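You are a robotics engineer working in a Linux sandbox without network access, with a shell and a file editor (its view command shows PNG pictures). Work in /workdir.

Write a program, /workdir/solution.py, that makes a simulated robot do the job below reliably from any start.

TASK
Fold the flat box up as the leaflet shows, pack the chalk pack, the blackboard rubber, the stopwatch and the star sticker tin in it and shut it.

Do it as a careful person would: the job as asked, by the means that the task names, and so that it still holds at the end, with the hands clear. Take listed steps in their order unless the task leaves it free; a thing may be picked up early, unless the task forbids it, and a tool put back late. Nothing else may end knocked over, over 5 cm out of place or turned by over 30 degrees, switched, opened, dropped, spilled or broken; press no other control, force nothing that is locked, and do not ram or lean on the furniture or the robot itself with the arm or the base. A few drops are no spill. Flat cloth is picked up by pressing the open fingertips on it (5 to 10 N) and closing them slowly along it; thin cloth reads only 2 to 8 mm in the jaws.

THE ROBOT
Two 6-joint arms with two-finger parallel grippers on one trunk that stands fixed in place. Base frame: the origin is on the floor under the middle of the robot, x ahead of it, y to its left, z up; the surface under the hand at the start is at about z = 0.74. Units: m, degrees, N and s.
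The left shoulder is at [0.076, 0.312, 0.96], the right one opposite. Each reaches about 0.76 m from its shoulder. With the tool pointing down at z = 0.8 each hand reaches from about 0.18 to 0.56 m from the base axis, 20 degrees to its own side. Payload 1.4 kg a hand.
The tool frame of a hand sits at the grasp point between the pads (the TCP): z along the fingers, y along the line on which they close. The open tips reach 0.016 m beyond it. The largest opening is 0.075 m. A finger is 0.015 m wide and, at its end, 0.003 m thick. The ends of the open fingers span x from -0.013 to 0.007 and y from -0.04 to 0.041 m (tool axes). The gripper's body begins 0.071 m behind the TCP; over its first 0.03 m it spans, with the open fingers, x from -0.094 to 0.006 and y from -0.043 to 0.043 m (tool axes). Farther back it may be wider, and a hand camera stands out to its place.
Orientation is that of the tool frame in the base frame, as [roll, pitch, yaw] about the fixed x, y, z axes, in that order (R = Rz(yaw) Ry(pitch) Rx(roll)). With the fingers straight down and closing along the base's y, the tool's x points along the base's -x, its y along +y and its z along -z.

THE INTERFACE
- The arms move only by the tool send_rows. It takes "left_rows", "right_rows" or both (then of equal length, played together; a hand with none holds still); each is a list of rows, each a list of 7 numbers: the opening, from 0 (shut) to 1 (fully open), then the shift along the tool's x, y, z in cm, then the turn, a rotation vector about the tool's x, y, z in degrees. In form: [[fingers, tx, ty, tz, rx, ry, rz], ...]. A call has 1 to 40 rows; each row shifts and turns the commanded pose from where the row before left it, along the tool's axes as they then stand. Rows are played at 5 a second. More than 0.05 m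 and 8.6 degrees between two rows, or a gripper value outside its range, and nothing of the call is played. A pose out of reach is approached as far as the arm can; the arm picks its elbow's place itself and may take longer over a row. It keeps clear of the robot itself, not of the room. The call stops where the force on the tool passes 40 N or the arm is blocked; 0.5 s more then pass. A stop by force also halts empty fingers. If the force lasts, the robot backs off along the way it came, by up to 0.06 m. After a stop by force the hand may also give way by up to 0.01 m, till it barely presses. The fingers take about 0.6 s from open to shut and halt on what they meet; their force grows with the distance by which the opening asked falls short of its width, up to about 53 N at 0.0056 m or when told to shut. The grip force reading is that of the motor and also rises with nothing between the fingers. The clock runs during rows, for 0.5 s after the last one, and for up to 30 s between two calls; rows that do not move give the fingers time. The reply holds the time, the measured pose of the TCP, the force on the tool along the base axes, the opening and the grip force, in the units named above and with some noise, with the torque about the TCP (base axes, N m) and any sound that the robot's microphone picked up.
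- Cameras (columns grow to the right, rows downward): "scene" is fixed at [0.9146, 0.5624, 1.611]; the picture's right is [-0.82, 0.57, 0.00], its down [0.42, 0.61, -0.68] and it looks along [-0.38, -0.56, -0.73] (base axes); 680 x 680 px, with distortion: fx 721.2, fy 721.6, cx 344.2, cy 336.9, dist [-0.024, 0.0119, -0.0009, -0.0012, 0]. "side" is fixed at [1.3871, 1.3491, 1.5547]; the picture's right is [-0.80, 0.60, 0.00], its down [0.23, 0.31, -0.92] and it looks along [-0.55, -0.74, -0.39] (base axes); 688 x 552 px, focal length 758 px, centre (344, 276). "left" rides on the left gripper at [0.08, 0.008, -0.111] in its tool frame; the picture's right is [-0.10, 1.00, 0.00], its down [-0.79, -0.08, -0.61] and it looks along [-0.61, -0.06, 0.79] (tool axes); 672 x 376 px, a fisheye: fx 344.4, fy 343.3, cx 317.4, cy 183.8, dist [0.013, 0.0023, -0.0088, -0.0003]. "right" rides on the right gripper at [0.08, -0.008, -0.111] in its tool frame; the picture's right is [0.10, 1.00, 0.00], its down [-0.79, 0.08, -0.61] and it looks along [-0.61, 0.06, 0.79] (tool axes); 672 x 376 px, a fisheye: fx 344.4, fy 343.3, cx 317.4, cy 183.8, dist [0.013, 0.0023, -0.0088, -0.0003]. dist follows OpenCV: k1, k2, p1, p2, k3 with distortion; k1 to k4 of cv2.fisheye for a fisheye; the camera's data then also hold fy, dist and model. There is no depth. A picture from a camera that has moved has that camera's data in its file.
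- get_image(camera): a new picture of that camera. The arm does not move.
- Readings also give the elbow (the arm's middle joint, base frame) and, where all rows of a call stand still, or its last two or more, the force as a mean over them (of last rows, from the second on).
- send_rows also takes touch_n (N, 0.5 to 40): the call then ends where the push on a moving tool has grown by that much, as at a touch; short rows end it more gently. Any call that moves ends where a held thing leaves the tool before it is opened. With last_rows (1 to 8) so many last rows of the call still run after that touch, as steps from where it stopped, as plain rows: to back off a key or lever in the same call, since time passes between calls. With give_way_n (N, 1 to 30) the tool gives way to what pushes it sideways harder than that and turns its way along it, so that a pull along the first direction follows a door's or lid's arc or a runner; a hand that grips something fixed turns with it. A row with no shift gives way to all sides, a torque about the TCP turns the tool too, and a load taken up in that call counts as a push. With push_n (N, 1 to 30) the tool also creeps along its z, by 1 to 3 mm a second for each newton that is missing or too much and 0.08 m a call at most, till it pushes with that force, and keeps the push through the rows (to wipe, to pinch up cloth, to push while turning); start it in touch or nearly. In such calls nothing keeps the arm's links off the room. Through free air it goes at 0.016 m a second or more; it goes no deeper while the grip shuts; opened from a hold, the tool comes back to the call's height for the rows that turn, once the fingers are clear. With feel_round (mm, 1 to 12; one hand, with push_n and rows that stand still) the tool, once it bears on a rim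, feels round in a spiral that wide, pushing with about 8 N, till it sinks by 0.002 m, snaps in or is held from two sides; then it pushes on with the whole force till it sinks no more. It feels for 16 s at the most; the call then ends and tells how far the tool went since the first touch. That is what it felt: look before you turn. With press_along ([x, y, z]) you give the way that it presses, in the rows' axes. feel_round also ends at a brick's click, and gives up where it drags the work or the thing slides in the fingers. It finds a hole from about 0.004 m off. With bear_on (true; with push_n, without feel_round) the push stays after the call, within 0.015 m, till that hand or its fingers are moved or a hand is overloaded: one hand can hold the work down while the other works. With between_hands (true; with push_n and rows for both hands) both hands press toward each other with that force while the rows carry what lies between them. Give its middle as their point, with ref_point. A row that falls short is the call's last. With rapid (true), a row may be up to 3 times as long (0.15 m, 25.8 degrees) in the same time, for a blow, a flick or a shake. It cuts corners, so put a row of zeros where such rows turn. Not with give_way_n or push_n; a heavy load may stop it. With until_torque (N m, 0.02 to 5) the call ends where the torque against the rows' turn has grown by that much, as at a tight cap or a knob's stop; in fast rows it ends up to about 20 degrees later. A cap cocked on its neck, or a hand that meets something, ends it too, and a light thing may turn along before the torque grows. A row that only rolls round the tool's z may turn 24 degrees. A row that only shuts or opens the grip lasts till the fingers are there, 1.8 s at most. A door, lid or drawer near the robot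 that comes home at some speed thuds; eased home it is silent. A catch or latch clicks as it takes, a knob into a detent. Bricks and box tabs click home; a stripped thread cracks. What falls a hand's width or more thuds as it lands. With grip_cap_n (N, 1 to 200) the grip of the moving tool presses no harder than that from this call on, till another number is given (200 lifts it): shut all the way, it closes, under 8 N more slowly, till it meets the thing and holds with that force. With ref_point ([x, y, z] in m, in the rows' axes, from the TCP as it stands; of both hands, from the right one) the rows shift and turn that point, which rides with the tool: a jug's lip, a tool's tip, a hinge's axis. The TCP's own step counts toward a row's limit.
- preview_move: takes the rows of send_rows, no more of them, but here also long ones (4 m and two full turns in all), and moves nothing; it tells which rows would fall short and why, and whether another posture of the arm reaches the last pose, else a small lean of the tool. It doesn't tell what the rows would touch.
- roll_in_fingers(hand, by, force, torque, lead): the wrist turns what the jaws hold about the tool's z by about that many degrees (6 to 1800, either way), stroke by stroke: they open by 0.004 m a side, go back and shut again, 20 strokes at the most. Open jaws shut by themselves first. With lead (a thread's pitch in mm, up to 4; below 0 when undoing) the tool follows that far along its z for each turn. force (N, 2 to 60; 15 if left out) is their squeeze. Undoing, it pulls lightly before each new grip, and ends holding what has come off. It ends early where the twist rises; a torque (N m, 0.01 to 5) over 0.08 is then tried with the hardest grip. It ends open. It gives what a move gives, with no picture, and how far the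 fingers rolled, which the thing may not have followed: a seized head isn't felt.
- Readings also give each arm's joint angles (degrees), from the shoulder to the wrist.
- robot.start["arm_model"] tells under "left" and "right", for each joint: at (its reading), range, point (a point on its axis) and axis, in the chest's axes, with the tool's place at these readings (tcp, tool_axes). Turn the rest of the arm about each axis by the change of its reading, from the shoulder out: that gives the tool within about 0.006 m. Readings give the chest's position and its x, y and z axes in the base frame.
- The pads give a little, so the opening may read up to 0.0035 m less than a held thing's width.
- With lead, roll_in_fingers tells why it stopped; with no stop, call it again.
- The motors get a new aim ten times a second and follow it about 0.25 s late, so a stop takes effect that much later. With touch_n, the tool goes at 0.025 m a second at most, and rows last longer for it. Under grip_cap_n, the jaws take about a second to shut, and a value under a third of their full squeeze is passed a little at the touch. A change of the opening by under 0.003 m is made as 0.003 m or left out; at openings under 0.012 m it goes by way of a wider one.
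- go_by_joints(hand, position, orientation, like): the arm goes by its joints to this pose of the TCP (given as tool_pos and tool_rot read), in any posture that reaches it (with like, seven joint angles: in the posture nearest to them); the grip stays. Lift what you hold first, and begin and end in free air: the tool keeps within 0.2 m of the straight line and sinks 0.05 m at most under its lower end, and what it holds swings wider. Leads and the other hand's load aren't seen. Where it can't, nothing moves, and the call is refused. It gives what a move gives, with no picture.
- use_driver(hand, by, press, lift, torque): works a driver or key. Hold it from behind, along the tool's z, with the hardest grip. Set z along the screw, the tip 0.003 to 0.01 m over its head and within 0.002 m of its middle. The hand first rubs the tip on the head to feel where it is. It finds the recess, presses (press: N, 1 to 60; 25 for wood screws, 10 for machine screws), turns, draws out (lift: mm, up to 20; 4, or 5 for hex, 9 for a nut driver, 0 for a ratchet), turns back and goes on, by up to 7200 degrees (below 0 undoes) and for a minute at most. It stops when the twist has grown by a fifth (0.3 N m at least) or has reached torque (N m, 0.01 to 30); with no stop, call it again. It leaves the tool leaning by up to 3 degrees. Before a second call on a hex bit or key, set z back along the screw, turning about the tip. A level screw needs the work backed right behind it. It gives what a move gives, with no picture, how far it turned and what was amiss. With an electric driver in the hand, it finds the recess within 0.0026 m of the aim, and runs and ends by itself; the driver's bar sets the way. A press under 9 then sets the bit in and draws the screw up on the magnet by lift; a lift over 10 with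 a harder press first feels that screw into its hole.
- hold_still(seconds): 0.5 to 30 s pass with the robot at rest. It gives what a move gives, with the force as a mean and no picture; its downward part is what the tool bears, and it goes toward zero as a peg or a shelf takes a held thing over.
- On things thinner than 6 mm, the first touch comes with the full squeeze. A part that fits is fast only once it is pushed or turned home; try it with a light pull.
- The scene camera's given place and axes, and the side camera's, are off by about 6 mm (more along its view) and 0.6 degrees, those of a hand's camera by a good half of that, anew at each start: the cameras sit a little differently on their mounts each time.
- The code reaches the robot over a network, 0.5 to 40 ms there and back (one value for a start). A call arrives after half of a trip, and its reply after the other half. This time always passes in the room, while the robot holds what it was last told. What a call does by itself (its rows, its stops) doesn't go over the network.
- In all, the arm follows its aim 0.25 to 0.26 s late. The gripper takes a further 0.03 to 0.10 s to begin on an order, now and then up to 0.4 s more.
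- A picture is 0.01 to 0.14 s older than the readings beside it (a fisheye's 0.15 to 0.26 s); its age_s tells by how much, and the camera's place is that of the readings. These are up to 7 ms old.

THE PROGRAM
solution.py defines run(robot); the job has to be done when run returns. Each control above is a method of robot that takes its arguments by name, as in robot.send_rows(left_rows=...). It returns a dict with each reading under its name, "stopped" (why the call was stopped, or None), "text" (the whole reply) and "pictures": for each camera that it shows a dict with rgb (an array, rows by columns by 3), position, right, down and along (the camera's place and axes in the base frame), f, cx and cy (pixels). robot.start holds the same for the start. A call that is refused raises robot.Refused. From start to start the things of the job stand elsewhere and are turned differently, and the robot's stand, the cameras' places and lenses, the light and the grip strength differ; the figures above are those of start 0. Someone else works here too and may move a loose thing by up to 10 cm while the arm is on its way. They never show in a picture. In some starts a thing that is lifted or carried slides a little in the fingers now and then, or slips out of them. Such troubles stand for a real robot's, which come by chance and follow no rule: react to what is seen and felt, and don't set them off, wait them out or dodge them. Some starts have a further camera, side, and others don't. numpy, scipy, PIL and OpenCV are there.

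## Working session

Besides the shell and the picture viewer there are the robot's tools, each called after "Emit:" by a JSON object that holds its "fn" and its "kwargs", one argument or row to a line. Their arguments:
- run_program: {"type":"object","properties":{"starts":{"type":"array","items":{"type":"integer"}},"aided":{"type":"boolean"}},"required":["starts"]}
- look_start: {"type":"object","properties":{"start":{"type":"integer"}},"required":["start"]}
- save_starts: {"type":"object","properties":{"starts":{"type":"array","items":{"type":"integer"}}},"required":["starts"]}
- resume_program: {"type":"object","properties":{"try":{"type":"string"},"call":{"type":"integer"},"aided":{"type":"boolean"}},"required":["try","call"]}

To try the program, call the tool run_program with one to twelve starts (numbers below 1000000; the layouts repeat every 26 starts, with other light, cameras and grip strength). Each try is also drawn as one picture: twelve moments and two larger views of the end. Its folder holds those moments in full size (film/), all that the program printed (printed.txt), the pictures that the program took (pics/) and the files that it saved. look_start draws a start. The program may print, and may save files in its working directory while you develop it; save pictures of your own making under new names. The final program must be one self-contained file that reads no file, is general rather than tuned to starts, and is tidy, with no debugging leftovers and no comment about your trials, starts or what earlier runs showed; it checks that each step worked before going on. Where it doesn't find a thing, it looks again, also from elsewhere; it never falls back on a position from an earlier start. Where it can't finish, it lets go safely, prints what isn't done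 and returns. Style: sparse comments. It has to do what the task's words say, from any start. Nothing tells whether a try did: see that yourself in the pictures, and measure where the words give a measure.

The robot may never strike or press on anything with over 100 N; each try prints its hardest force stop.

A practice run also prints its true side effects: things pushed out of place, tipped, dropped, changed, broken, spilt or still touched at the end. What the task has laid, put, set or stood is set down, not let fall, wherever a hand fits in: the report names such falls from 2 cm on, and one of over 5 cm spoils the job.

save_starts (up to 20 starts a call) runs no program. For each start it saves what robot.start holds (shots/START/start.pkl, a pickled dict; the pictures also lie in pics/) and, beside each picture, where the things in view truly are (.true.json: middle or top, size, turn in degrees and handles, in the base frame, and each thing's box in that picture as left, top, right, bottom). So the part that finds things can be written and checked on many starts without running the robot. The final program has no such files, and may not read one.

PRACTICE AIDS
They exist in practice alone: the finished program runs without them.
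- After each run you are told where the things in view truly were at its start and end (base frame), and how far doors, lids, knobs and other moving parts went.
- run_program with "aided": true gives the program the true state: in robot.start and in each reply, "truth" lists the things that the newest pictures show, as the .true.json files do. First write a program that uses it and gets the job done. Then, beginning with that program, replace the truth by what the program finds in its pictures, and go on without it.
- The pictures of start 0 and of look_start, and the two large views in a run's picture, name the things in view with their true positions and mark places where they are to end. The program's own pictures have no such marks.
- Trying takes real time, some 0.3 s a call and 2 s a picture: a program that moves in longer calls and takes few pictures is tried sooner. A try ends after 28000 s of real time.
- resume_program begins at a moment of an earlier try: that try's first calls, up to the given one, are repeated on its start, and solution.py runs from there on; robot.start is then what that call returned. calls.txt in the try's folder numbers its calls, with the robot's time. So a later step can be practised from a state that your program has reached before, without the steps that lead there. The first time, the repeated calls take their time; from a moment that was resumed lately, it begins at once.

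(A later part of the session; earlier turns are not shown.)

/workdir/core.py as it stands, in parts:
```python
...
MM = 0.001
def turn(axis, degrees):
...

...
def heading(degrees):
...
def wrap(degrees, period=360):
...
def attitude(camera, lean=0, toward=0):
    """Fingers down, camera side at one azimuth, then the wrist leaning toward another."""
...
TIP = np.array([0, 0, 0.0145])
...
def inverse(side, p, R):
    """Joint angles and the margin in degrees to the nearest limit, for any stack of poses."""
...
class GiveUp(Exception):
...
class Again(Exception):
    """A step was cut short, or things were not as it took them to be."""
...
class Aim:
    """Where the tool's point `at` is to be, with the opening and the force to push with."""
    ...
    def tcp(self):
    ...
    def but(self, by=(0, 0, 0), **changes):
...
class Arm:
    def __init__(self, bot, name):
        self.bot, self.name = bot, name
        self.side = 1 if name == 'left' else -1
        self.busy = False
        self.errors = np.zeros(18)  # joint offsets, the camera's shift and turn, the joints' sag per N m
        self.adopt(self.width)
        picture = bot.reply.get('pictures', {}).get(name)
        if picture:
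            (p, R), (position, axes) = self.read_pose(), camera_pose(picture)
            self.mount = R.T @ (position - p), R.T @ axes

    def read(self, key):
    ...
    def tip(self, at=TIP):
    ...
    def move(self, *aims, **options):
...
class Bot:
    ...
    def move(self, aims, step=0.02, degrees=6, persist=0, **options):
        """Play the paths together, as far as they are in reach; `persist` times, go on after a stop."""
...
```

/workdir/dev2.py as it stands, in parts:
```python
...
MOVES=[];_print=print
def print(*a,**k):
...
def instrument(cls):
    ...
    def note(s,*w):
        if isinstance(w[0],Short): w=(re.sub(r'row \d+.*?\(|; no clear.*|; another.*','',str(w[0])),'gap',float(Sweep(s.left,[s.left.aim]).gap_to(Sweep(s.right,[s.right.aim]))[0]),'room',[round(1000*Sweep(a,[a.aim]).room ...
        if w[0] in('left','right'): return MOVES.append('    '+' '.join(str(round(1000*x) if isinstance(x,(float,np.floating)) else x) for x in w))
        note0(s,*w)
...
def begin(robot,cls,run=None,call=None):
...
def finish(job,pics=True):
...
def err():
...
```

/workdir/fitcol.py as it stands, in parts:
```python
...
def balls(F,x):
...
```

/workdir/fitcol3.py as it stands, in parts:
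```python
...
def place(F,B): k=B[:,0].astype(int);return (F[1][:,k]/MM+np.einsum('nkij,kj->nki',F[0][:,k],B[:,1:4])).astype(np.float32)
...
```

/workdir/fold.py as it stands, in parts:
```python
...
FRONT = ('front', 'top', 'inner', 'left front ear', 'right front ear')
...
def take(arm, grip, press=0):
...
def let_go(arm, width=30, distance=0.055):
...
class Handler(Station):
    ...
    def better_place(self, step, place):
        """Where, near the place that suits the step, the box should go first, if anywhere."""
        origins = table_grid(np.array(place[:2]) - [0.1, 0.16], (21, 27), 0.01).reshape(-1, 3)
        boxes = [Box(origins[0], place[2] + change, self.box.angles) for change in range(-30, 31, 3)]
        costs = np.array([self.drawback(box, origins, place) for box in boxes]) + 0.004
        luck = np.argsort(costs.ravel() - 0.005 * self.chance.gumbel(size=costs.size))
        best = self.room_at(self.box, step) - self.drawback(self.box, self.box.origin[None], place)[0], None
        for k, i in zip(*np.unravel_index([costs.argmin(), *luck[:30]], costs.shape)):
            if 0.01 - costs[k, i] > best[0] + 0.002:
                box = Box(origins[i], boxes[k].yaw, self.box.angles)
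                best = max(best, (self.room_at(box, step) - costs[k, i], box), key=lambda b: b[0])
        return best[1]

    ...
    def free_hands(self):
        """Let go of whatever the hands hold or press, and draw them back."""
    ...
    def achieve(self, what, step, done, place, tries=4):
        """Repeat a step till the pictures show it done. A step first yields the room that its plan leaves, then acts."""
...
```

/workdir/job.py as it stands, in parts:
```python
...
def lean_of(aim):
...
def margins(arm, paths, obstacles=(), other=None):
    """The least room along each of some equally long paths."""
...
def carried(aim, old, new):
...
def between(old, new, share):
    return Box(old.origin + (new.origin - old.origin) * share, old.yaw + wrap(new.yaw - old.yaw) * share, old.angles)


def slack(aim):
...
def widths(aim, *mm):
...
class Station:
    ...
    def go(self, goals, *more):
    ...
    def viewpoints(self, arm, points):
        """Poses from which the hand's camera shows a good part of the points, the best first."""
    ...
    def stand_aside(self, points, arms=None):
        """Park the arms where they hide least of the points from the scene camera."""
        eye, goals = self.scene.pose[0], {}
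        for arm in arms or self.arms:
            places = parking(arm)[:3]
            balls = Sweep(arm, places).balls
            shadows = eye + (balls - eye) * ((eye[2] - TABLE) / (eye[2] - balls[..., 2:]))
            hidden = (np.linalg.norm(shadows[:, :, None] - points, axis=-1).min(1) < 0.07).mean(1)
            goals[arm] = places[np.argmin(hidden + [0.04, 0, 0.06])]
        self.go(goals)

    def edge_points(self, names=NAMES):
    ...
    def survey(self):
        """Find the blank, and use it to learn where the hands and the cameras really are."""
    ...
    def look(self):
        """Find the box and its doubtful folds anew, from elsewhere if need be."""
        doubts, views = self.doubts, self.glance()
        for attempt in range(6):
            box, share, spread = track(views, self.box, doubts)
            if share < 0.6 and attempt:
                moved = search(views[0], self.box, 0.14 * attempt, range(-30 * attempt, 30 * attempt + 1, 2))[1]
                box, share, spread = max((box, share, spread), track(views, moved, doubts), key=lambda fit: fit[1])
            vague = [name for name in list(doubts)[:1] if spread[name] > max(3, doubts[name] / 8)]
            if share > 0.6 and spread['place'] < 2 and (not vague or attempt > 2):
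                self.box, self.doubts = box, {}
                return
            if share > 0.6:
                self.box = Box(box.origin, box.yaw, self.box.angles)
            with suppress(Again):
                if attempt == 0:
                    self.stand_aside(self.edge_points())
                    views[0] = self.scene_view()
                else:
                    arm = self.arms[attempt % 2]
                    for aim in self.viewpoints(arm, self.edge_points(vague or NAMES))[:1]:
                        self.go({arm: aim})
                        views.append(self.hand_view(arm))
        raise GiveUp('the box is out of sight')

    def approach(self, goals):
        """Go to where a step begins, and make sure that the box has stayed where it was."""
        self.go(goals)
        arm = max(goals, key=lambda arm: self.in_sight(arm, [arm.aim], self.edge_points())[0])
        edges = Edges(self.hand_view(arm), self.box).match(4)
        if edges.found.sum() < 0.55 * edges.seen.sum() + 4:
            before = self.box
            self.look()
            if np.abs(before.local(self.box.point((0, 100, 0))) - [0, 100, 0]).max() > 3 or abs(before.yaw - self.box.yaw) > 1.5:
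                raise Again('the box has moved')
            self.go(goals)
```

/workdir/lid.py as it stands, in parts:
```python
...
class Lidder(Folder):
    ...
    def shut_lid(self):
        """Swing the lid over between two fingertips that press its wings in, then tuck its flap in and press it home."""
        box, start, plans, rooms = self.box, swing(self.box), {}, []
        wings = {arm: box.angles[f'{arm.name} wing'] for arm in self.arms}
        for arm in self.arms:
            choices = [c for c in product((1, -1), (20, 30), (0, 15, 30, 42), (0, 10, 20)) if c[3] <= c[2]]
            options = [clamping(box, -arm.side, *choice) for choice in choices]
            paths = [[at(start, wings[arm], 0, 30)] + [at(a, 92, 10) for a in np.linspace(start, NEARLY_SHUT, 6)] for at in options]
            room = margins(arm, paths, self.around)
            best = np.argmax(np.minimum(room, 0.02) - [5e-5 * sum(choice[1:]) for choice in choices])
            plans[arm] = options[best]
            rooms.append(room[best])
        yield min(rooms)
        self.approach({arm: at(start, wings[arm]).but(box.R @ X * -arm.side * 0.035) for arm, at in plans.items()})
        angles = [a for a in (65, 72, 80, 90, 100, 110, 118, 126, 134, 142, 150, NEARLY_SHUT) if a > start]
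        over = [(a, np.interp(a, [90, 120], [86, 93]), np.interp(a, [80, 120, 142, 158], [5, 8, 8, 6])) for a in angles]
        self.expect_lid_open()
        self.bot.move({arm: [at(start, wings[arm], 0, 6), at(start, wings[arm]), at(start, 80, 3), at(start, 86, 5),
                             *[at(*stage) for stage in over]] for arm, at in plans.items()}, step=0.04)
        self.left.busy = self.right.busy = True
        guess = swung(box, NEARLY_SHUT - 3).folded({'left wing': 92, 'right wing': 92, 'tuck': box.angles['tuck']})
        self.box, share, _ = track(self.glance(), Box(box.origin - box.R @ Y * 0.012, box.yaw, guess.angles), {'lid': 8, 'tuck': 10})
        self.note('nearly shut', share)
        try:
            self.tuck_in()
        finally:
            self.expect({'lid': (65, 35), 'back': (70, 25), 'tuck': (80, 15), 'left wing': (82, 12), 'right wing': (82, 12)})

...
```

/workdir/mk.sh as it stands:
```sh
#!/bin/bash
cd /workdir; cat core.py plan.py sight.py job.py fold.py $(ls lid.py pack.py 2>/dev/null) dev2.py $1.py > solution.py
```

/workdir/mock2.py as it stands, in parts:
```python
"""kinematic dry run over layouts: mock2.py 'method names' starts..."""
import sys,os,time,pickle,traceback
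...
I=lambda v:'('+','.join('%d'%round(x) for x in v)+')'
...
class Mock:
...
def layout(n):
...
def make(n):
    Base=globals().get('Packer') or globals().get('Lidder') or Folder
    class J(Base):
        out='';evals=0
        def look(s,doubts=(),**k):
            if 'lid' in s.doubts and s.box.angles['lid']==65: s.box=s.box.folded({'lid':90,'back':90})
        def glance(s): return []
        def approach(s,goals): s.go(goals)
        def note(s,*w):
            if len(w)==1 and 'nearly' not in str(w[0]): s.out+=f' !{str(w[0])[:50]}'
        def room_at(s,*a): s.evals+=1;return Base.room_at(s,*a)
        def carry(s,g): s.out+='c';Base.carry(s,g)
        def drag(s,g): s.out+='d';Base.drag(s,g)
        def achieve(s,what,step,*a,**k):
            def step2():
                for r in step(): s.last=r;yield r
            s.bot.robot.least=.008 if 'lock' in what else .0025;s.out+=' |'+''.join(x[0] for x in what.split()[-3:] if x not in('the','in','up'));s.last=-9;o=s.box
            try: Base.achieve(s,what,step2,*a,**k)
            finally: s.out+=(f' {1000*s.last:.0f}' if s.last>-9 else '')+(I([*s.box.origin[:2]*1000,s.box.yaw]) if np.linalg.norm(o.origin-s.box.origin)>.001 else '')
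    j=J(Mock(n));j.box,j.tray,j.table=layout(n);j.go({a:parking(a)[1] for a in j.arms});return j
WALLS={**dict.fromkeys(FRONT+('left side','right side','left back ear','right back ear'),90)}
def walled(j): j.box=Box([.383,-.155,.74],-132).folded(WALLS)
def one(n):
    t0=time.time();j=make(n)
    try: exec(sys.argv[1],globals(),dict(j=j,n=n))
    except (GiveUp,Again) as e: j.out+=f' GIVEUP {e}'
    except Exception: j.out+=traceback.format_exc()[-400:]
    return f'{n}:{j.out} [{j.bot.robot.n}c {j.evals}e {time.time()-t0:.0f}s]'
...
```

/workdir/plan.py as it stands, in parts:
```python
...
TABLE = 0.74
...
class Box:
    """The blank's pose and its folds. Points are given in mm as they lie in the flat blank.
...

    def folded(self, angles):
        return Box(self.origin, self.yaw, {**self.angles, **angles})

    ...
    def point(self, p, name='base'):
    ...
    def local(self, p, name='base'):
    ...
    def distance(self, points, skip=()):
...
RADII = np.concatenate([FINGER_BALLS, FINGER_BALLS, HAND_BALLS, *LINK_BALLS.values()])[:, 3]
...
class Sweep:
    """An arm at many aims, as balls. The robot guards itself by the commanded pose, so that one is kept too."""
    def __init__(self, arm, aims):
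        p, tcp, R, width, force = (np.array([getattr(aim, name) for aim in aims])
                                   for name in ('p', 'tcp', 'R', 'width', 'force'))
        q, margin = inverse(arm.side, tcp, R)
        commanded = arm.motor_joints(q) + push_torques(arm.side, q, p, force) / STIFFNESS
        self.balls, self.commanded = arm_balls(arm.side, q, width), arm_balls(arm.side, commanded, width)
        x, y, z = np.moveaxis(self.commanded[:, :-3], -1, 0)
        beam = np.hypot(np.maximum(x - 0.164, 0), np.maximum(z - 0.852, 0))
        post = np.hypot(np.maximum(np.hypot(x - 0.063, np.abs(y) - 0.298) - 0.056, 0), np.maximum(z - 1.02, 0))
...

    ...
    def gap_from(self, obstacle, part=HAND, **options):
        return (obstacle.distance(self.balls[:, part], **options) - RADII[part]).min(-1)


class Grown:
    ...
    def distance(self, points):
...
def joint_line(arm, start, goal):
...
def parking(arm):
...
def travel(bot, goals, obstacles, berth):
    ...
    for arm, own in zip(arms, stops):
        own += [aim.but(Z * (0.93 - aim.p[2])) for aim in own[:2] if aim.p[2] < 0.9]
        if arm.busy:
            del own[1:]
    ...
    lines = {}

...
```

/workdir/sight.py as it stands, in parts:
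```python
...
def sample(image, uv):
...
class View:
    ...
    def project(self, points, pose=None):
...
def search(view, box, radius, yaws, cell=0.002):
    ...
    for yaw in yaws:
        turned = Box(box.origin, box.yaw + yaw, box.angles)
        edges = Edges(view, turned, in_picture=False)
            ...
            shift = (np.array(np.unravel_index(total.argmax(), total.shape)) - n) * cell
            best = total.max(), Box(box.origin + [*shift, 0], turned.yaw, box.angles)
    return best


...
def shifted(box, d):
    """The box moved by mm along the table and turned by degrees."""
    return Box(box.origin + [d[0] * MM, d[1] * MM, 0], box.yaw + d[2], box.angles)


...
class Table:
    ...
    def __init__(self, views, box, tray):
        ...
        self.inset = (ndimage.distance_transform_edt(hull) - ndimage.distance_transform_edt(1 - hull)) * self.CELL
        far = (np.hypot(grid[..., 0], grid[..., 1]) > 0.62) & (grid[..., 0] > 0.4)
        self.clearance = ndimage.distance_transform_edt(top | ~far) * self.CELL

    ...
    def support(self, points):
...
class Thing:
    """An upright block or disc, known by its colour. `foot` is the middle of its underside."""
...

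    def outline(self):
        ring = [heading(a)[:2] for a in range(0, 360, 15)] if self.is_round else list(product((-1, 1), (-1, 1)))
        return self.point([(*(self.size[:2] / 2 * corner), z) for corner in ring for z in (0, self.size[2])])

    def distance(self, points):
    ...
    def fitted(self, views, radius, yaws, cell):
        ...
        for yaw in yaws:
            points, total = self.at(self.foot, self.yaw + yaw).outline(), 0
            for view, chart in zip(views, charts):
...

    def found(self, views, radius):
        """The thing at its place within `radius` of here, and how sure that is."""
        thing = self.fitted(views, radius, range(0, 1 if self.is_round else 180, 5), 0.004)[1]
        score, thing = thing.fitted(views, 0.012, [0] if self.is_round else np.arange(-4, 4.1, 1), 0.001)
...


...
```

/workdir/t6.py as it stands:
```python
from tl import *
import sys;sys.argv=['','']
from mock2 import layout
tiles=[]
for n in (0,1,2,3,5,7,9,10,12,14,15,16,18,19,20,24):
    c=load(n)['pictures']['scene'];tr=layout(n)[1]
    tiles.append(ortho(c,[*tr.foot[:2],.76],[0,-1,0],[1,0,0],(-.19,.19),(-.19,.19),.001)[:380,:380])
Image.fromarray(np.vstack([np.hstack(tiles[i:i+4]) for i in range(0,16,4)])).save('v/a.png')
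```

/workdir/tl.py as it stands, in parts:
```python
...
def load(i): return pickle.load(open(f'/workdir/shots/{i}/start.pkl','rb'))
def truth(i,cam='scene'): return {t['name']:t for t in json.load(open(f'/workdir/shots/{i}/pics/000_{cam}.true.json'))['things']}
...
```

```bash
cd /workdir; export OMP_NUM_THREADS=1 OPENBLAS_NUM_THREADS=1
mkdir -p bak; cp core.py plan.py sight.py job.py fold.py lid.py dev2.py mock2.py bak/
python - <<'E'
import re
def sub(f,*pairs):
    s=open(f).read()
    for a,b in pairs:
        assert a in s,(f,a);s=s.replace(a,b)
    open(f,'w').write(s)
open('ed.py','w').write('''def sub(f,*pairs):
    s=open(f).read()
    for a,b in pairs:
        assert a in s,(f,a);s=s.replace(a,b)
    open(f,'w').write(s)
''')
for f in('sight.py','dev2.py','mock2.py','t5.py','t6.py'):
    s=open(f).read();open(f,'w').write(re.sub(r'\bfoot\b','origin',s))
sub('sight.py',('''    def __init__(self, size, colour, origin=(0.4, 0, TABLE), yaw=0, is_round=False):
        self.size, self.colour, self.is_round = np.array(size, float), colour, is_round
        self.origin, self.yaw = np.array(origin, float), yaw

    def at(self, origin, yaw):
        return Thing(self.size, self.colour, origin, yaw, self.is_round)
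''','''    def __init__(self, size, colour, is_round=False, colour_from=0):
        self.size, self.colour, self.is_round, self.colour_from = np.array(size, float), colour, is_round, colour_from
        self.origin, self.yaw = TABLE * Z, 0

    def at(self, origin, yaw):
        thing = copy.copy(self)
        thing.origin, thing.yaw = np.array(origin, float), yaw
        return thing
'''),('''    def outline(self):
        ring = [heading(a)[:2] for a in range(0, 360, 15)] if self.is_round else list(product((-1, 1), (-1, 1)))
        return self.point([(*(self.size[:2] / 2 * corner), z) for corner in ring for z in (0, self.size[2])])
''','''    def outline(self, bottom=0):
        ring = np.array([heading(a)[:2] for a in range(0, 360, 15)])
        if not self.is_round:
            ring /= np.abs(ring).max(1, keepdims=True)
        return self.point([(*(self.size[:2] / 2 * spot), z) for spot in ring for z in (bottom, self.size[2])])
'''),('self.yaw + yaw).outline(), 0','self.yaw + yaw).outline(self.colour_from), 0'),
('''    def found(self, views, radius):''','''    def found(self, views, radius, turns=90):'''),
('range(0, 1 if self.is_round else 180, 5), 0.004)','[0] if self.is_round else range(-turns, turns, 5), 0.004)'))
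sub('plan.py',('''    def folded(self, angles):''','''    def at(self, origin, yaw):
        return Box(origin, yaw, self.angles)

    def folded(self, angles):'''),
('''        x, y, z = np.moveaxis(self.commanded[:, :-3], -1, 0)''','''        self.load = tcp[:, None] + arm.load @ np.swapaxes(R, 1, 2)
        x, y, z = np.moveaxis(self.commanded[:, :-3], -1, 0)'''),
('''        return (obstacle.distance(self.balls[:, part], **options) - RADII[part]).min(-1)''',
'''        gaps = obstacle.distance(np.concatenate([self.balls[:, part], self.load], 1), **options)
        return (gaps - np.r_[RADII[part], np.zeros(self.load.shape[1])]).min(-1)'''),
('''        own += [aim.but(Z * (0.93 - aim.p[2])) for aim in own[:2] if aim.p[2] < 0.9]
''','''        own += ([aim.but(Z * max(0.93 - aim.p[2], 0.06)) for aim in own[:2] if aim.p[2] < 0.96]
                + [aim.but(-0.08 * aim.R[:, 2]) for aim in own[:2] if aim.R[2, 2] > -0.8])
'''))
sub('core.py',('''        self.busy = False
        self.errors''','''        self.busy, self.load = False, np.zeros((0, 3))  # the load's outline in the tool's axes
        self.errors'''))
sub('job.py',('''    return Box(old.origin + (new.origin - old.origin) * share, old.yaw + wrap(new.yaw - old.yaw) * share, old.angles)''',
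'''    return old.at(old.origin + (new.origin - old.origin) * share, old.yaw + wrap(new.yaw - old.yaw) * share)'''),
('self.box = Box(box.origin, box.yaw, self.box.angles)','self.box = self.box.at(box.origin, box.yaw)'))
sub('sight.py',('return Box(box.origin + [d[0] * MM, d[1] * MM, 0], box.yaw + d[2], box.angles)','return box.at(box.origin + [d[0] * MM, d[1] * MM, 0], box.yaw + d[2])'),
('turned = Box(box.origin, box.yaw + yaw, box.angles)','turned = box.at(box.origin, box.yaw + yaw)'),
('Box(box.origin + [*shift, 0], turned.yaw, box.angles)','box.at(box.origin + [*shift, 0], turned.yaw)'))
sub('fold.py',('Box(origins[0], place[2] + change, self.box.angles)','self.box.at(origins[0], place[2] + change)'),
('Box(origins[i], boxes[k].yaw, self.box.angles)','self.box.at(origins[i], boxes[k].yaw)'))
sub('lid.py',('Box(box.origin - box.R @ Y * 0.012, box.yaw, guess.angles)','guess.at(box.origin - box.R @ Y * 0.012, box.yaw)'))
E
cat > pack.py <<'E'


# ---------------------------------------------------------------- the things to pack


def is_green(rgb):
    return (rgb[..., 1] > 1.2 * rgb[..., 0]) & (rgb[..., 1] > rgb[..., 2]) & (rgb[..., 1] > 30)


def is_red(rgb):
    return (rgb[..., 0] > 1.75 * rgb[..., 1]) & (rgb[..., 0] > 45)


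def is_tan(rgb):
    return (rgb[..., 0] > 1.25 * rgb[..., 2]) & (rgb[..., 0] > 45) & ~is_red(rgb)


def is_white(rgb):
    return (rgb.min(-1) > 0.84 * rgb.max(-1)) & (rgb.max(-1) > 130)


def against_others(is_own):
    def colour(view):
        return np.where(is_own(view.soft), 1.0, -1.0 * np.any([test(view.soft) for test in (is_blue, is_green, is_red, is_tan)], 0))
    return colour


ITEMS = {
    'star sticker tin': Thing((50, 50, 19), against_others(is_red), is_round=True),
    'stopwatch': Thing((50, 50, 18), against_others(is_white), is_round=True, colour_from=17),
    'blackboard rubber': Thing((90, 42, 21), against_others(is_tan), colour_from=5),
    'chalk pack': Thing((88, 48, 20), against_others(is_green)),
}
SLOTS = dict(zip(ITEMS, [(55, 35), (54, -27), (-37, 36), (-37, -28)]))
PACKING_PLACE = (0.34, -0.105, -88)
TRAY_FLOOR = 0.004
LEANS = np.array([-20, -10, 0, 10, 19, 28, 36, 44])
LIFT = 0.066 * Z
PAD = np.array([-0.003, 0, 0.0075])


def crown_of(watch, views):
    """The stopwatch's hand points at its crown, which the fingers have to spare."""
    angles = np.arange(0, 360, 6)
    points = watch.origin + 0.018 * Z + np.array([heading(a) for a in angles])[:, None] * np.arange(7, 19)[:, None] * MM
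    dials = [sample(view.rgb[..., 1], view.project(points)).mean(1) for view in views]
    return angles[sum(np.nan_to_num(dial / np.median(dial)) for dial in dials).argmin()]


def riding(thing, old, new):
    turned = new.yaw - old.yaw
    return thing.at(new.origin + turn(Z, turned) @ (thing.origin - old.origin), thing.yaw + turned)


def grasps(arm, thing, twists, play, obstacles):
    """For each lean, the grip across the thing that leaves most room, and that room."""
    cameras = [thing.yaw + twist + flip for twist in twists for flip in (0, 180)]
    aims = [Aim(thing.origin + (12.5 + 0.08 * abs(lean)) * MM * Z, attitude(camera, lean, camera), (thing.size[1] + play) * MM, at=PAD)
            for lean in LEANS for camera in cameras]
    room = margins(arm, [[aim, aim.but(LIFT)] for aim in aims], obstacles).reshape(len(LEANS), -1)
    return [aims[i * len(cameras) + k] for i, k in enumerate(room.argmax(1))], room.max(1)


def rim_grips(tray):
    grips = []
    for side, along, flip, lean in product(range(4), range(-80, 81, 40), (90, -90), (-15, 0, 15, 30, 42)):
        spot = turn(Z, 90 * side) @ [tray.size[side % 2] / 2 - 2, along, TRAY_FLOOR / MM]
        camera = tray.yaw + 90 * side + flip
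        grips.append(Aim(tray.point(spot), attitude(camera, lean, camera), 0.026, at=TIP + X * np.interp(lean, [-9, 9], [-0.007, 0.007])))
    return grips


class Packer(Lidder):
    def __init__(self, robot):
        super().__init__(robot)
        self.loose, self.packed, self.tray_home = {}, {}, None

    def floor_under(self, p):
        if (np.abs(self.box.local(p)[:2]) < [100, 85]).all():
            return TABLE + 0.003
        return TABLE + TRAY_FLOOR * (self.tray.distance(p * [1, 1, 0] + (TABLE + 0.006) * Z) == 0)

    def spot(self, name, views, near, radius):
        """The item as the views show it, if they do."""
        thing, score = ITEMS[name].at(near.origin * [1, 1, 0] + (TABLE + TRAY_FLOOR) * Z, near.yaw).found(views, radius)
        self.note(name, score)
        if score > 0.6:
            return thing.at([*thing.origin[:2], self.floor_under(thing.origin)], crown_of(thing, views) if name == 'stopwatch' else thing.yaw)

    def take_stock(self, wanted):
        """Find the tray and what is still to be packed; look from elsewhere till the wanted item is among it."""
        self.stand_aside(self.tray.outline())
        view = self.scene_view()
        self.tray = self.tray.found([view], 0.12, 40)[0]
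        self.loose = {name: thing for name in ITEMS if name not in self.packed for thing in [self.spot(name, [view], self.tray, 0.3)] if thing}
        for attempt in range(6 * bool(wanted)):
            if wanted in self.loose:
                return
            arm, near = self.arms[attempt % 2], (self.tray, self.box)[attempt // 2 % 2]
            with suppress(Again):
                for aim in self.viewpoints(arm, self.tray.at(near.origin, near.yaw).outline())[:1]:
                    self.go({arm: aim})
                    thing = self.spot(wanted, [self.hand_view(arm)], near, 0.2)
                    self.loose.update({wanted: thing} if thing else {})
        if wanted and wanted not in self.loose:
            raise GiveUp(f'finding the {wanted}')

    def slot(self, name):
        return ITEMS[name].at(self.box.point((*SLOTS[name], 3)), self.box.yaw)

    def puts(self, arm, name):
        twists = range(0, 180, 20) if ITEMS[name].is_round else [0]
        return grasps(arm, self.slot(name), twists, 7, [Grown(thing, -0.008) for thing in [self.box, *self.packed.values()]])

    def picks(self, arm, name, loose):
        twists = range(-40, 41, 20) if name == 'stopwatch' else range(0, 180, 20) if ITEMS[name].is_round else [0]
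        others = [thing for other, thing in {**loose, **self.packed}.items() if other != name]
        return grasps(arm, loose[name], twists, 20, [self.table] + [Grown(thing, -0.008) for thing in [self.box, *others]])

    def transfer(self, name, loose, puts):
        """The best way to take the item to its slot: its room, the arm, the grip and the put."""
        options = []
        for arm, (ends, end_room) in puts.items():
            starts, room = self.picks(arm, name, loose)
            room = np.minimum(room, end_room)
            i = np.argmax(np.minimum(room, 0.02) - 2e-4 * np.abs(LEANS))
            options.append((room[i], arm, starts[i], ends[i]))
        return max(options, key=lambda option: option[0])

    def tray_path(self, goal):
        """The best way to slide the tray to the goal by its rim: its room, the arm and the path."""
        stages = [between(self.tray, goal, t) for t in np.linspace(0, 1, 5)]
        grips, options = rim_grips(self.tray), []
        for arm in self.arms:
            ends = np.array([[inverse(arm.side, aim.tcp, aim.R)[1] for aim in (grip, carried(grip, self.tray, goal))] for grip in grips])
            own = [grips[i] for i in np.argsort(-ends.min(1))[:30]]
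            paths = [[carried(grip, self.tray, stage) for stage in stages] for grip in own]
            room = margins(arm, [path + [path[0].but(0.04 * Z), path[-1].but(0.04 * Z)] for path in paths], [self.box, self.table])
            room = np.min([room] + [Sweep(arm, own).gap_from(thing) + 0.006 for thing in self.loose.values()], 0)
            i = np.argmax(np.minimum(room, 0.02) - [2e-4 * lean_of(grip) for grip in own])
            options.append((room[i], arm, paths[i]))
        return max(options, key=lambda option: option[0])

    def tray_fits(self, goal):
        outlines = np.array([between(self.tray, goal, t).outline() for t in (0, 0.25, 0.5, 0.75, 1)])
        gaps = self.box.distance(outlines).min(1)
        return (self.table.support(goal.origin) > 0.075 and self.table.distance(outlines[-1]).min() > 0.01
                and outlines[..., 0].min() > 0.18 and gaps[-1] > 0.025 and gaps.min() > min(gaps[0] - 0.004, 0.015))

    def handier_tray(self, wanted):
        """A place for the tray from which the wanted item, and as many others as may be, can be packed."""
        names = sorted(self.loose, key=lambda name: name != wanted)
        puts = {name: {arm: self.puts(arm, name) for arm in self.arms} for name in names}
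        puts = {name: {arm: put for arm, put in own.items() if put[1].max() > 0} for name, own in puts.items()}
        moves = self.chance.uniform(-1, 1, (3000, 3)) * [0.25, 0.25, 90]
        effort = np.linalg.norm(moves / [0.25, 0.25, 110], axis=1)
        best, tried = (-np.inf, None), 0
        for i in np.argsort(effort):
            goal = self.tray.at(self.tray.origin + [*moves[i, :2], 0], self.tray.yaw + moves[i, 2])
            loose = {name: riding(thing, self.tray, goal) for name, thing in self.loose.items()}
            nearness = min(max(np.hypot(*(thing.origin - [0.06, 0.3 * arm.side, 0])[:2]) for thing in loose.values()) for arm in self.arms)
            if best[0] > 0.014 * len(names) - 0.01 * effort[i] or tried > 120:
                break
            if nearness < 0.61 and self.tray_fits(goal):
                tried += 1
                rooms = np.array([self.transfer(name, loose, puts[name])[0] if puts[name] else -1 for name in names])
                score = np.clip(rooms, -0.004, 0.014).sum() + 3 * min(rooms[0] - 0.006, 0) - 0.01 * effort[i]
                if score > best[0]:
                    best = max(best, (score + 3 * min(self.tray_path(goal)[0] - 0.008, 0), goal), key=lambda b: b[0])
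        return best[1]

    def slide_tray(self, goal):
        room, arm, path = self.tray_path(goal)
        self.note('tray', room, *(goal.origin - self.tray.origin)[:2], (goal.yaw - self.tray.yaw) / 1000)
        self.go({arm: path[0].but(0.04 * Z)}, *self.loose.values())
        before, self.tray = self.tray, self.tray.found([self.scene_view(), self.hand_view(arm)], 0.12, 40)[0]
        if np.linalg.norm(before.outline() - self.tray.outline(), axis=1).max() > 0.012 or room < -0.008:
            raise Again('the tray is not to be had this way')
        self.tray_home = self.tray_home or self.tray
        grip = carried(path[0], before, self.tray).but(force=-3 * Z)
        arm.move(slack(grip).but(0.02 * Z))
        take(arm, grip)
        path = [carried(grip.but(width=0), self.tray, between(self.tray, goal, t)) for t in np.linspace(0, 1, 9)]
        self.tray = goal
        arm.move(*path, path[-1], step=0.012, degrees=4)
        arm.aim = arm.aim.but(p=arm.tip(arm.aim.at))
        let_go(arm, 24, 0.05)

    def holds(self, arm, name):
        return arm.width > 0.7 * ITEMS[name].size[1] * MM

    def set_down(self, arm, put):
        held = put.but(width=0)
        arm.move(held.but(0.015 * Z), step=0.015)
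        arm.move(held, held.but(force=-2 * Z), step=0.006)
        width = arm.width / MM
        arm.load = arm.load[:0]
        arm.move(*widths(held, width - 2, width + 4, *[width + 9] * 3), put.but(0.025 * Z, width=(width + 9) * MM), step=0.012)
        arm.move(put.but(LIFT), grip_cap_n=200)
        return width

    def pack_item(self, name):
        puts = {arm: self.puts(arm, name) for arm in self.arms}
        yield np.sort(puts[self.left if self.tray.origin[1] > -0.1 else self.right][1])[-3]
        self.take_stock(name)
        room, arm, pick, put = self.transfer(name, self.loose, puts)
        if room < 0.005 and self.floor_under(self.loose[name].origin) == TABLE + TRAY_FLOOR and self.goes['tray'] < 4:
            self.goes['tray'] += 1
            goal = self.handier_tray(name)
            if goal:
                return self.slide_tray(goal)
        for _ in range(3):
            if room < -0.008:
                raise Again(f'no room to take the {name}')
            self.go({arm: pick.but(LIFT)}, *self.loose.values())
            before, thing = self.loose[name], self.spot(name, [self.hand_view(arm)], self.loose[name], 0.12)
            if not thing:
                raise Again(f'the {name} has gone')
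            self.loose[name] = thing
            turned = 0 if thing.is_round else wrap(thing.yaw - before.yaw, 180)
            if np.linalg.norm(thing.origin - before.origin) < 0.01 and abs(turned) < 7:
                break
            room, arm, pick, put = self.transfer(name, self.loose, puts)
        else:
            raise Again(f'the {name} does not stay put')
        pick = carried(pick, before, thing.at(thing.origin, before.yaw + turned))
        self.note(name, room, lean_of(pick) / 1000)
        arm.move(pick.but(0.03 * Z))
        arm.move(pick, pick, step=0.012)
        arm.move(*[pick.but(width=0)] * 8, grip_cap_n=12)
        if not self.holds(arm, name):
            raise Again('the fingers are empty')
        arm.load = (thing.outline() - pick.tcp) @ pick.R
        others = [self.loose[other] for other in self.loose if other != name]
        try:
            arm.move(pick.but(0.02 * Z, width=0), pick.but(LIFT, width=0), step=0.012)
            self.approach({arm: put.but(LIFT, width=0)}, *others)
            if self.set_down(arm, put) > 0.7 * thing.size[1]:
                self.packed[name] = self.slot(name)
        except Again:
            if len(arm.load) and self.holds(arm, name):
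                arm.move(arm.aim.but(p=[*arm.aim.p[:2], max(arm.aim.p[2], pick.p[2] + LIFT[2])]), persist=1)
                self.go({arm: pick.but(LIFT, width=0)}, *others)
                self.set_down(arm, pick)
            raise
        finally:
            arm.load = arm.load[:0]

    def return_tray(self):
        for _ in range(5):
            try:
                self.take_stock(None)
                home = self.tray_home
                if np.linalg.norm(home.origin - self.tray.origin) < 0.02 and abs(wrap(home.yaw - self.tray.yaw)) < 10:
                    return
                goals = [between(self.tray, home, t) for t in (1, 0.8, 0.6, 0.4)]
                self.slide_tray(next((goal for goal in goals if self.tray_path(goal)[0] > -0.002), home))
            except Again as reason:
                self.note(reason)
                self.free_hands()
        raise GiveUp('putting the tray back')

    def pack(self):
        for name in ITEMS:
            self.achieve(f'packing the {name}', lambda: self.pack_item(name), lambda _: name in self.packed, PACKING_PLACE, 7)
        if self.tray_home:
            self.return_tray()
E
python - <<'E'
from ed import sub
sub('job.py',('''    def approach(self, goals):''','''    def approach(self, goals, *more):'''),('''        self.go(goals)
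        arm = max(goals''','''        self.go(goals, *more)
        arm = max(goals'''),('''                raise Again('the box has moved')
            self.go(goals)''','''                raise Again('the box has moved')
            self.go(goals, *more)'''))
sub('mock2.py',("def approach(s,goals): s.go(goals)","""def approach(s,goals,*m): s.go(goals,*m)
        def take_stock(s,w):
            s.stand_aside(s.tray.outline());s.loose={k:riding(t,s.tray0,s.tray) for k,t in s.items.items() if k not in s.packed}
        def spot(s,name,*a): return s.loose[name]
        def scene_view(s): pass
        def hand_view(s,a): pass
        def holds(s,*a): return True
        def set_down(s,*a): Base.set_down(s,*a);return 50"""),
("            if len(w)==1 and","            if w[0]=='tray' or w[0] in ITEMS: s.out+=' '+w[0][0]+I(1000*np.array(w[1:]))\n            if len(w)==1 and"),
("j.go({a:parking(a)[1] for a in j.arms});return j","""j.go({a:parking(a)[1] for a in j.arms});Thing.found=lambda s,*a:(s,1);T={}
    for c in('side','left','right','scene'):
        with suppress(Exception): T.update(truth(n,c))
    j.tray0=j.tray;j.items={k:t.at([*T[k]['centre'][:2],.744],T[k]['yaw']+90*(k=='stopwatch')) for k,t in ITEMS.items()};return j"""),
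("def one(n):","def lidded(j): j.box=Box([.35,-.1,.74],-84).folded({**WALLS,'back':41,'lid':13,'left wing':72,'right wing':76,'tuck':72})\ndef one(n):"))
E
cat > t8.py <<'E'
import sys;sys.argv=['','']
from mock2 import *
P=pickle.load(open('v/poses.pkl','rb'))
def f(n):
    v=View(load(n)['pictures']['scene']);v.pose=P[n];T=truth(n);tr=layout(n)[1];out=f'{n:2}'
    for k,t in ITEMS.items():
        th,s=t.at([*tr.origin[:2],.744],0).found([v],.3);out+=f' | {s:.2f}'
        if k in T:
            out+=I(1000*(th.origin-T[k]['centre'])[:2])
            if k=='stopwatch': out+='%d'%wrap(crown_of(th,[v])-T[k]['yaw']-90)
            elif not t.is_round: out+='%d'%wrap(th.yaw-T[k]['yaw'],180)
    return out
t=time.time()
with Pool(2) as p: print(*p.map(f,range(26)),time.time()-t,sep='\n')
E
python t8.py; time python mock2.py 'lidded(j);j.pack()'
```

```text
 0 | 0.60(0,1) | 0.82(2,1)2 | 0.72(0,3)1 | 0.86(-2,1)0
 1 | 0.62(-4,0) | 0.79(-3,6)-5 | 0.68(-1,1)0 | 0.67(0,1)1
 2 | 0.64(2,-3) | 0.79(6,1)2 | 0.70(2,0)0 | 0.80(0,-2)-1
 3 | 0.64(1,-2) | 0.78(4,4)2 | 0.72(1,0)-1 | 0.79(0,-1)-1
 4 | 0.55(1,3) | 0.78(-3,0)3 | 0.70(1,1)-1 | 0.87(1,0)-1
 5 | 0.60(1,0) | 0.81(4,1)5 | 0.68(0,4)0 | 0.83(-2,0)1
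 6 | 0.50(-1,-4) | 0.73(-3,-1)-1 | 0.65(0,1)0 | 0.86(1,0)-1
 7 | 0.57(1,-4) | 0.77(4,1)10 | 0.66(-1,1)1 | 0.83(-2,-3)1
 8 | 0.47(8,-12) | 0.76(8,-10)1 | 0.57(4,-4)-4 | 0.75(4,-7)-1
 9 | 0.49(3,-6) | 0.72(4,-4)4 | 0.56(2,-2)0 | 0.75(-1,-2)2
10 | 0.58(2,-1) | 0.71(-3,2)1 | 0.62(2,-1)0 | 0.85(-2,1)0
11 | 0.48(5,0) | 0.78(0,5)1 | 0.65(1,-1)0 | 0.72(2,-1)-2
12 | 0.62(-1,-2) | 0.83(-1,-3)-1 | 0.72(1,0)1 | 0.82(1,0)1
13 | 0.57(7,-7) | 0.81(8,-7)4 | 0.65(5,-5)0 | 0.79(5,-3)-1
14 | 0.62(2,-3) | 0.79(6,-2)2 | 0.65(1,1)0 | 0.83(-1,-2)0
15 | 0.63(-1,0) | 0.78(-1,-1)0 | 0.71(0,2)0 | 0.83(-1,1)1
16 | 0.60(0,2) | 0.79(1,-4)3 | 0.70(-1,0)1 | 0.85(-1,-1)0
17 | 0.65(2,-1) | 0.80(5,-1)9 | 0.73(1,1)2 | 0.87(0,0)0
18 | 0.66(-3,-1) | 0.77(2,-2)8 | 0.66(1,1)-1 | 0.82(-2,-2)1
19 | 0.62(1,-3) | 0.77(3,4)-1 | 0.67(0,-1)-2 | 0.71(0,-2)0
20 | 0.62(0,5) | 0.71(5,4)-3 | 0.66(0,3)0 | 0.83(0,1)0
21 | 0.51(1,3) | 0.66(0,-5)1 | 0.63(2,0)0 | 0.88(2,-1)0
22 | 0.29(5,12) | 0.36(-5,-9)-74 | 0.31(10,6)-3 | 0.49(6,4)-1
23 | 0.62(3,-2) | 0.81(6,-3)2 | 0.71(2,1)-1 | 0.88(1,0)0
24 | 0.59(1,-3) | 0.67(2,-5)-3 | 0.61(1,-1)0 | 0.81(-1,0)-1
25 | 0.60(-1,2) | 0.72(-3,1)-1 | 0.72(-1,0)0 | 0.88(-1,-1)0
3.5551230907440186
0: |sst s(7,44) 11 |ps s(13,28) 12 |br t(37,-75,2,-20) b(14,10) 12 |cp c(10,0) 11 t(59,75,-2,20) [144c 5e 7s]
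1: |sstc t(22,-64,142,0)c s(16,28) 7(320,-125,-91) |ps s(13,19) 12 |br b(14,10) 11 |cp c(11,28) 11 t(33,64,-142,0) [188c 12e 9s]
2: |sst s(15,36) 11 |ps s(12,0) 12 |br t(17,-100,105,-20) b(14,10) 12 |cp c(10,0) 11 t(17,100,-105,20) [144c 5e 7s]
3: |sst s(16,28) 11 |ps s(12,0) 12 |br b(7,44) 12 |cp c(12,19) 11 [108c 4e 3s]
4: |sstc s(16,28) 7(380,-115,-91) |ps s(12,36) 12 |br t(18,-87,-36,22) b(12,19) 9 |cp c(12,10) 11 t(27,87,36,-22) [156c 8e 7s]
5: |sstc s(7,44) 7(330,-135,-88) |ps s(13,28) 12 |br t(15,-16,69,-53) b(14,10) 11 |cp c(12,10) 11 t(39,16,-69,53) [160c 7e 8s]
6: |sst s(16,28) 11 |ps s(13,19) 12 |br b(16,0) 12 |cp c(10,0) 11 [122c 4e 3s]
7: |sst s(15,36) 11 |ps s(13,19) 12 |br t(28,-86,16,-10) b(16,0) 12 |cp c(10,0) 11 t(51,86,-16,10) [144c 5e 7s]
8: |sst s(16,28) 11 |ps s(13,19) 12 |br b(12,19) 12 |cp c(10,0) 11 [108c 4e 3s]
9: |sstc s(7,44) 7(380,-125,-112) |psc s(8,28) 8(380,-145,-88) |br t(17,-26,28,-17) b(10,36) 9 |cp c(12,10) 11 t(53,26,-28,17) [176c 53e 9s]
10: |sstc s(20,20) 7(340,-125,-91) |ps s(14,19) 12 |br b(14,10) 11 |cp c(10,0) 11 [126c 10e 4s]
11: |sstc s(16,28) 7(340,-115,-91) |ps s(14,19) 12 |br b(14,10) 11 |cp c(12,19) 11 [132c 7e 4s]
12: |sst t(15,-124,42,-27) s(15,36) 11 |ps s(13,28) 12 |br b(16,0) 12 |cp c(12,10) 11 t(17,124,-42,27) [146c 5e 6s]
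13: |sst t(13,-111,60,7) s(15,36) 11 |ps s(12,19) 12 |br b(14,10) 12 |cp c(10,0) 11 t(44,111,-60,-7) [144c 5e 9s]
14: |sstc s(15,28) 7(360,-115,-88) |ps s(13,19) 12 |br t(42,-54,19,16)c b(13,10) 11(350,-125,-88) |cp c(11,28) 11 t(65,54,-19,-16) [168c 14e 7s]
15: |sstc s(7,44) 12(320,-105,-85) |ps s(10,44) 14 |br t(17,26,21,-9) b(12,19) 12 |cp c(12,19) 11 t(33,-26,-21,9) [162c 8e 7s]
16: |sstc s(15,36) 7(350,-115,-91) |ps s(12,36) 12 |br b(14,10) 11 |cp c(12,10) 11 [120c 8e 3s]
17: |sstc s(7,44) 7(360,-125,-91) |ps s(13,28) 12 |br t(17,-69,27,-16)c b(17,28) 11(360,-135,-88) |cp c(11,28) 11 t(52,69,-27,16) [170c 11e 6s]
18: |sst s(16,28) 11 |ps s(13,19) 12 |br b(16,0) 12 |cp c(10,0) 11 [108c 4e 3s]
19: |sstc s(16,28) 7(440,-75,-97) |psc s(13,28) 8(410,-145,-94) |br t(60,-114,-17,32) t(33,-22,-33,14) t(71,-12,3,-9) t(71,9,3,1) b(3,28) 3 |cp c(12,19) 10 t(65,139,44,-38) [218c 78e 22s]
20: |sst t(20,-130,172,64) s(16,28) 11 |ps s(13,28) 12 |br b(12,19) 12 |cp c(12,19) 11 t(22,130,-172,-64) [146c 5e 7s]multiprocessing.pool.RemoteTraceback: 
"""
Traceback (most recent call last):
  File "/workdir/mock2.py", line 76, in one
    t0=time.time();j=make(n)
                     ~~~~^^^
  File "/workdir/mock2.py", line 68, in make
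    j=J(Mock(n));j.box,j.tray,j.table=layout(n);j.go({a:parking(a)[1] for a in j.arms});Thing.found=lambda s,*a:(s,1);T={}
                                                ~~~~^^^^^^^^^^^^^^^^^^^^^^^^^^^^^^^^^^^
  File "<string>", line 1089, in go
  File "<string>", line 517, in travel
Again: no free way for the arms
"""

The above exception was the direct cause of the following exception:

Traceback (most recent call last):
  File "/workdir/mock2.py", line 83, in <module>
    for r in p.imap(one,[int(a) for a in sys.argv[2:]] or range(26)): print(r,flush=True)
             ~~~~~~^^^^^^^^^^^^^^^^^^^^^^^^^^^^^^^^^^^^^^^^^^^^^^^^^
Again: no free way for the arms

real	1m17.778s
user	2m33.493s
sys	0m0.400s
```

```bash
cd /workdir; export OMP_NUM_THREADS=1 OPENBLAS_NUM_THREADS=1
cat > t4.py <<'E'
import sys;sys.argv=['','']
from mock2 import *
j=Packer(Mock(21));j.box,j.tray,j.table=layout(21)
for a in j.arms:
    for aim in [a.aim]+parking(a):
        S=Sweep(a,[aim]);print(a.name,I(1000*aim.p),I(1000*S.room),[I(1000*S.gap_from(o)) for o in j.around],I(np.degrees(inverse(a.side,aim.tcp,aim.R)[0])))
    ln=joint_line(a,a.aim,parking(a)[1]);S=Sweep(a,ln);print(I(1000*S.room),[I(1000*S.gap_from(o)) for o in j.around])
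P=pickle.load(open('v/poses.pkl','rb'))
for n in (0,1,2,6,9,12,15,18):
    pic=dict(load(n)['pictures']['scene']);T=truth(n);tr=layout(n)[1];out=f'{n:2}'
    for k,t in ITEMS.items():
        v=View(pic);v.pose=P[n];rgb=pic['rgb'].copy();th=Thing(t.size+14,None).at([*T[k]['centre'][:2],.74],T[k]['yaw'])
        cv2.fillConvexPoly(rgb,cv2.convexHull(np.rint(v.project(th.outline())).astype(np.int32)),(60,86,112))
        v=View(dict(pic,rgb=rgb));v.pose=P[n];th,s=t.at([*tr.origin[:2],.744],0).found([v],.3);out+=f' | {s:.2f}'+I(1000*(th.origin-tr.origin)[:2])
    print(out)
E
python t4.py
```

```text
left (296,558,940) (28) ['(67)', '(358)'] (-42,24,82,74,91,-42)
left (341,431,930) (76) ['(91)', '(266)'] (-25,-1,114,47,90,0)
left (369,273,930) (76) ['(145)', '(211)'] (5,-1,114,47,90,0)
left (330,111,930) (81) ['(300)', '(234)'] (35,3,109,47,90,0)
left (250,-29,930) (78) ['(456)', '(353)'] (60,14,97,49,90,0)
(28,33,39,44,49,55,60,65,71,76,76) ['(67,-8,-10,-25,-20,-16,-8,75,101,123,145)', '(358,338,319,301,279,258,240,225,215,210,211)']
right (312,-117,939) (33) ['(383)', '(355)'] (32,16,92,71,90,31)
right (341,-431,930) (76) ['(250)', '(555)'] (-25,-1,114,47,90,0)
right (369,-273,930) (76) ['(284)', '(432)'] (5,-1,114,47,90,0)
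right (330,-111,930) (81) ['(408)', '(378)'] (35,3,109,47,90,0)
right (250,29,930) (78) ['(414)', '(344)'] (60,14,97,49,90,0)
(33,41,49,57,65,73,76) ['(383,361,342,326,311,296,284)', '(355,365,375,388,401,416,432)']
 0 | 0.34(15,73) | 0.19(292,60) | 0.26(60,-115) | 0.18(146,183)
 1 | 0.31(-45,-74) | 0.23(273,225) | 0.25(140,32) | 0.15(34,57)
 2 | 0.31(-51,54) | 0.10(210,205) | 0.27(130,49) | 0.16(-288,89)
 6 | 0.37(55,-69) | 0.40(263,-110) | 0.28(-24,144) | 0.23(296,-112)
 9 | 0.30(11,73) | 0.25(236,226) | 0.30(-50,145) | 0.20(-8,-78)
12 | 0.33(76,5) | 0.14(-26,75) | 0.28(-109,102) | 0.20(-186,183)
15 | 0.32(69,36) | 0.10(295,-240) | 0.29(94,128) | 0.16(299,-253)
18 | 0.26(41,49) | 0.16(-290,73) | 0.27(12,136) | 0.16(-149,247)
```

```bash
cd /workdir; export OMP_NUM_THREADS=1 OPENBLAS_NUM_THREADS=1
python - <<'E'
from ed import sub
sub('pack.py',("return (rgb[..., 0] > 1.75 * rgb[..., 1]) & (rgb[..., 0] > 45)","return ((rgb[..., 0] > 1.7 * rgb[..., 1]) | (rgb[..., 0] > 2.4 * rgb[..., 2] + 15)) & (rgb[..., 0] > 45)"),("score > 0.6:","score > 0.48:"))
sub('sight.py',("(grid[..., 0] > 0.4)","(grid[..., 0] > 0.5 + 0.2 * grid[..., 1])"))
E
python t8.py | cut -c1-22 | paste - - - -; python t4.py | tail -8; rm v/lay*.pkl;  python mock2.py 'lidded(j);j.pack()' 21 22 23 24 25;python mock2.py 'walled(j);j.lid_flaps();j.close()' 5 6
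cat > x3.py <<'E'
def run(robot):
    job=begin(robot,Packer)
    try:
        job.survey()
        job.box=Box([.345,-.11,.74],-90).folded({**dict.fromkeys(FRONT+('left side','right side','left back ear','right back ear'),90),'back':41,'lid':13,'left wing':72,'right wing':76,'tuck':72})
        job.look=lambda:print(*[k[:5]+I(job.box.local(np.array(t['centre'])))+I([t['yaw'],t['tilt']]) for k,t in job.bot.robot.truth.items() if k in job.packed],'tray',I([*job.tray.origin[:2]*1000,job.tray.yaw]),job.bot.robot.truth.get('desk things tray',{}).get('centre'),job.bot.robot.truth.get('desk things tray',{}).get('yaw'))
        job.approach=job.go;job.better_place=lambda *a:None
        job.pack();job.look()
    except Exception: print(err())
    finally: finish(job)
E
python - <<'E'
from ed import sub
sub('dev2.py',("        if w[0] in('left','right'): return","        if w[0] in globals().get('ITEMS',()) and len(w)==2: return MOVES.append('    %s %.2f'%w)\n        if w[0] in('left','right'): return"))
E
./mk.sh x3
```

```text
 0 | 0.63(0,1) | 0.82(	 1 | 0.66(-4,1) | 0.79	 2 | 0.67(2,-3) | 0.79	 3 | 0.67(1,-2) | 0.78
 4 | 0.58(0,2) | 0.78(	 5 | 0.64(1,0) | 0.81(	 6 | 0.52(-2,-2) | 0.7	 7 | 0.60(1,-4) | 0.77
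 8 | 0.48(8,-12) | 0.7	 9 | 0.52(1,2) | 0.72(	10 | 0.60(1,-2) | 0.71	11 | 0.52(4,1) | 0.78(
12 | 0.63(-1,-2) | 0.8	13 | 0.60(7,-7) | 0.81	14 | 0.64(2,-3) | 0.79	15 | 0.65(-1,0) | 0.78
16 | 0.63(0,2) | 0.79(	17 | 0.67(2,-1) | 0.80	18 | 0.69(-3,-1) | 0.7	19 | 0.65(0,-3) | 0.77
20 | 0.65(0,5) | 0.71(	21 | 0.54(2,3) | 0.66(	22 | 0.32(12,9) | 0.36	23 | 0.65(3,1) | 0.81(
24 | 0.61(1,-3) | 0.67	25 | 0.64(-1,2) | 0.72	3.7718989849090576	
 0 | 0.34(15,73) | 0.19(292,60) | 0.26(60,-115) | 0.18(146,183)
 1 | 0.31(-45,-74) | 0.23(273,225) | 0.25(140,32) | 0.15(34,57)
 2 | 0.31(-51,54) | 0.10(210,205) | 0.27(130,49) | 0.16(-288,89)
 6 | 0.37(55,-69) | 0.40(263,-110) | 0.28(-24,144) | 0.23(296,-112)
 9 | 0.30(11,73) | 0.25(236,226) | 0.30(-50,145) | 0.20(-8,-78)
12 | 0.33(76,5) | 0.14(-26,75) | 0.28(-109,102) | 0.20(-186,183)
15 | 0.32(69,36) | 0.10(295,-240) | 0.29(94,128) | 0.16(299,-253)
18 | 0.26(41,49) | 0.16(-290,73) | 0.27(12,136) | 0.16(-149,247)
21: |sst s(15,36) 11 |ps t(17,-91,-15,-4) s(13,28) 12 |br b(16,0) 12 |cp c(12,10) 11 t(51,91,15,4) [144c 5e 8s]
22: |sstc s(22,0) 12(330,-105,-91) |ps s(12,0) 12 |br b(17,28) 12 |cp c(10,0) 11 [120c 8e 4s]
23: |sstc s(7,44) 7(340,-125,-91) |ps s(-5,36) 12 |br b(9,36) 11 |cp c(12,19) 11 [124c 7e 4s]
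24: |sstc s(16,28) 7(340,-125,-91) |ps s(13,19) 12 |br b(17,19) 11 |cp c(10,0) 11 [118c 8e 4s]
25: |sstc s(16,28) 7(340,-125,-91) |ps t(46,-70,40,-27) s(14,10) 12 |br b(14,10) 11 |cp c(12,19) 11 t(71,70,-40,27) [162c 8e 8s]
5: |bw 20 |rw 20 |t !no free way for the arms !no free way for the arms !no free way for the arms !no free way for the arms 20 GIVEUP folding in the tuck [54c 6e 5s]
6: |bw 20 |rw 20 |t !no free way for the arms !no free way for the arms !no free way for the arms !no free way for the arms 20 GIVEUP folding in the tuck [54c 6e 5s]
```

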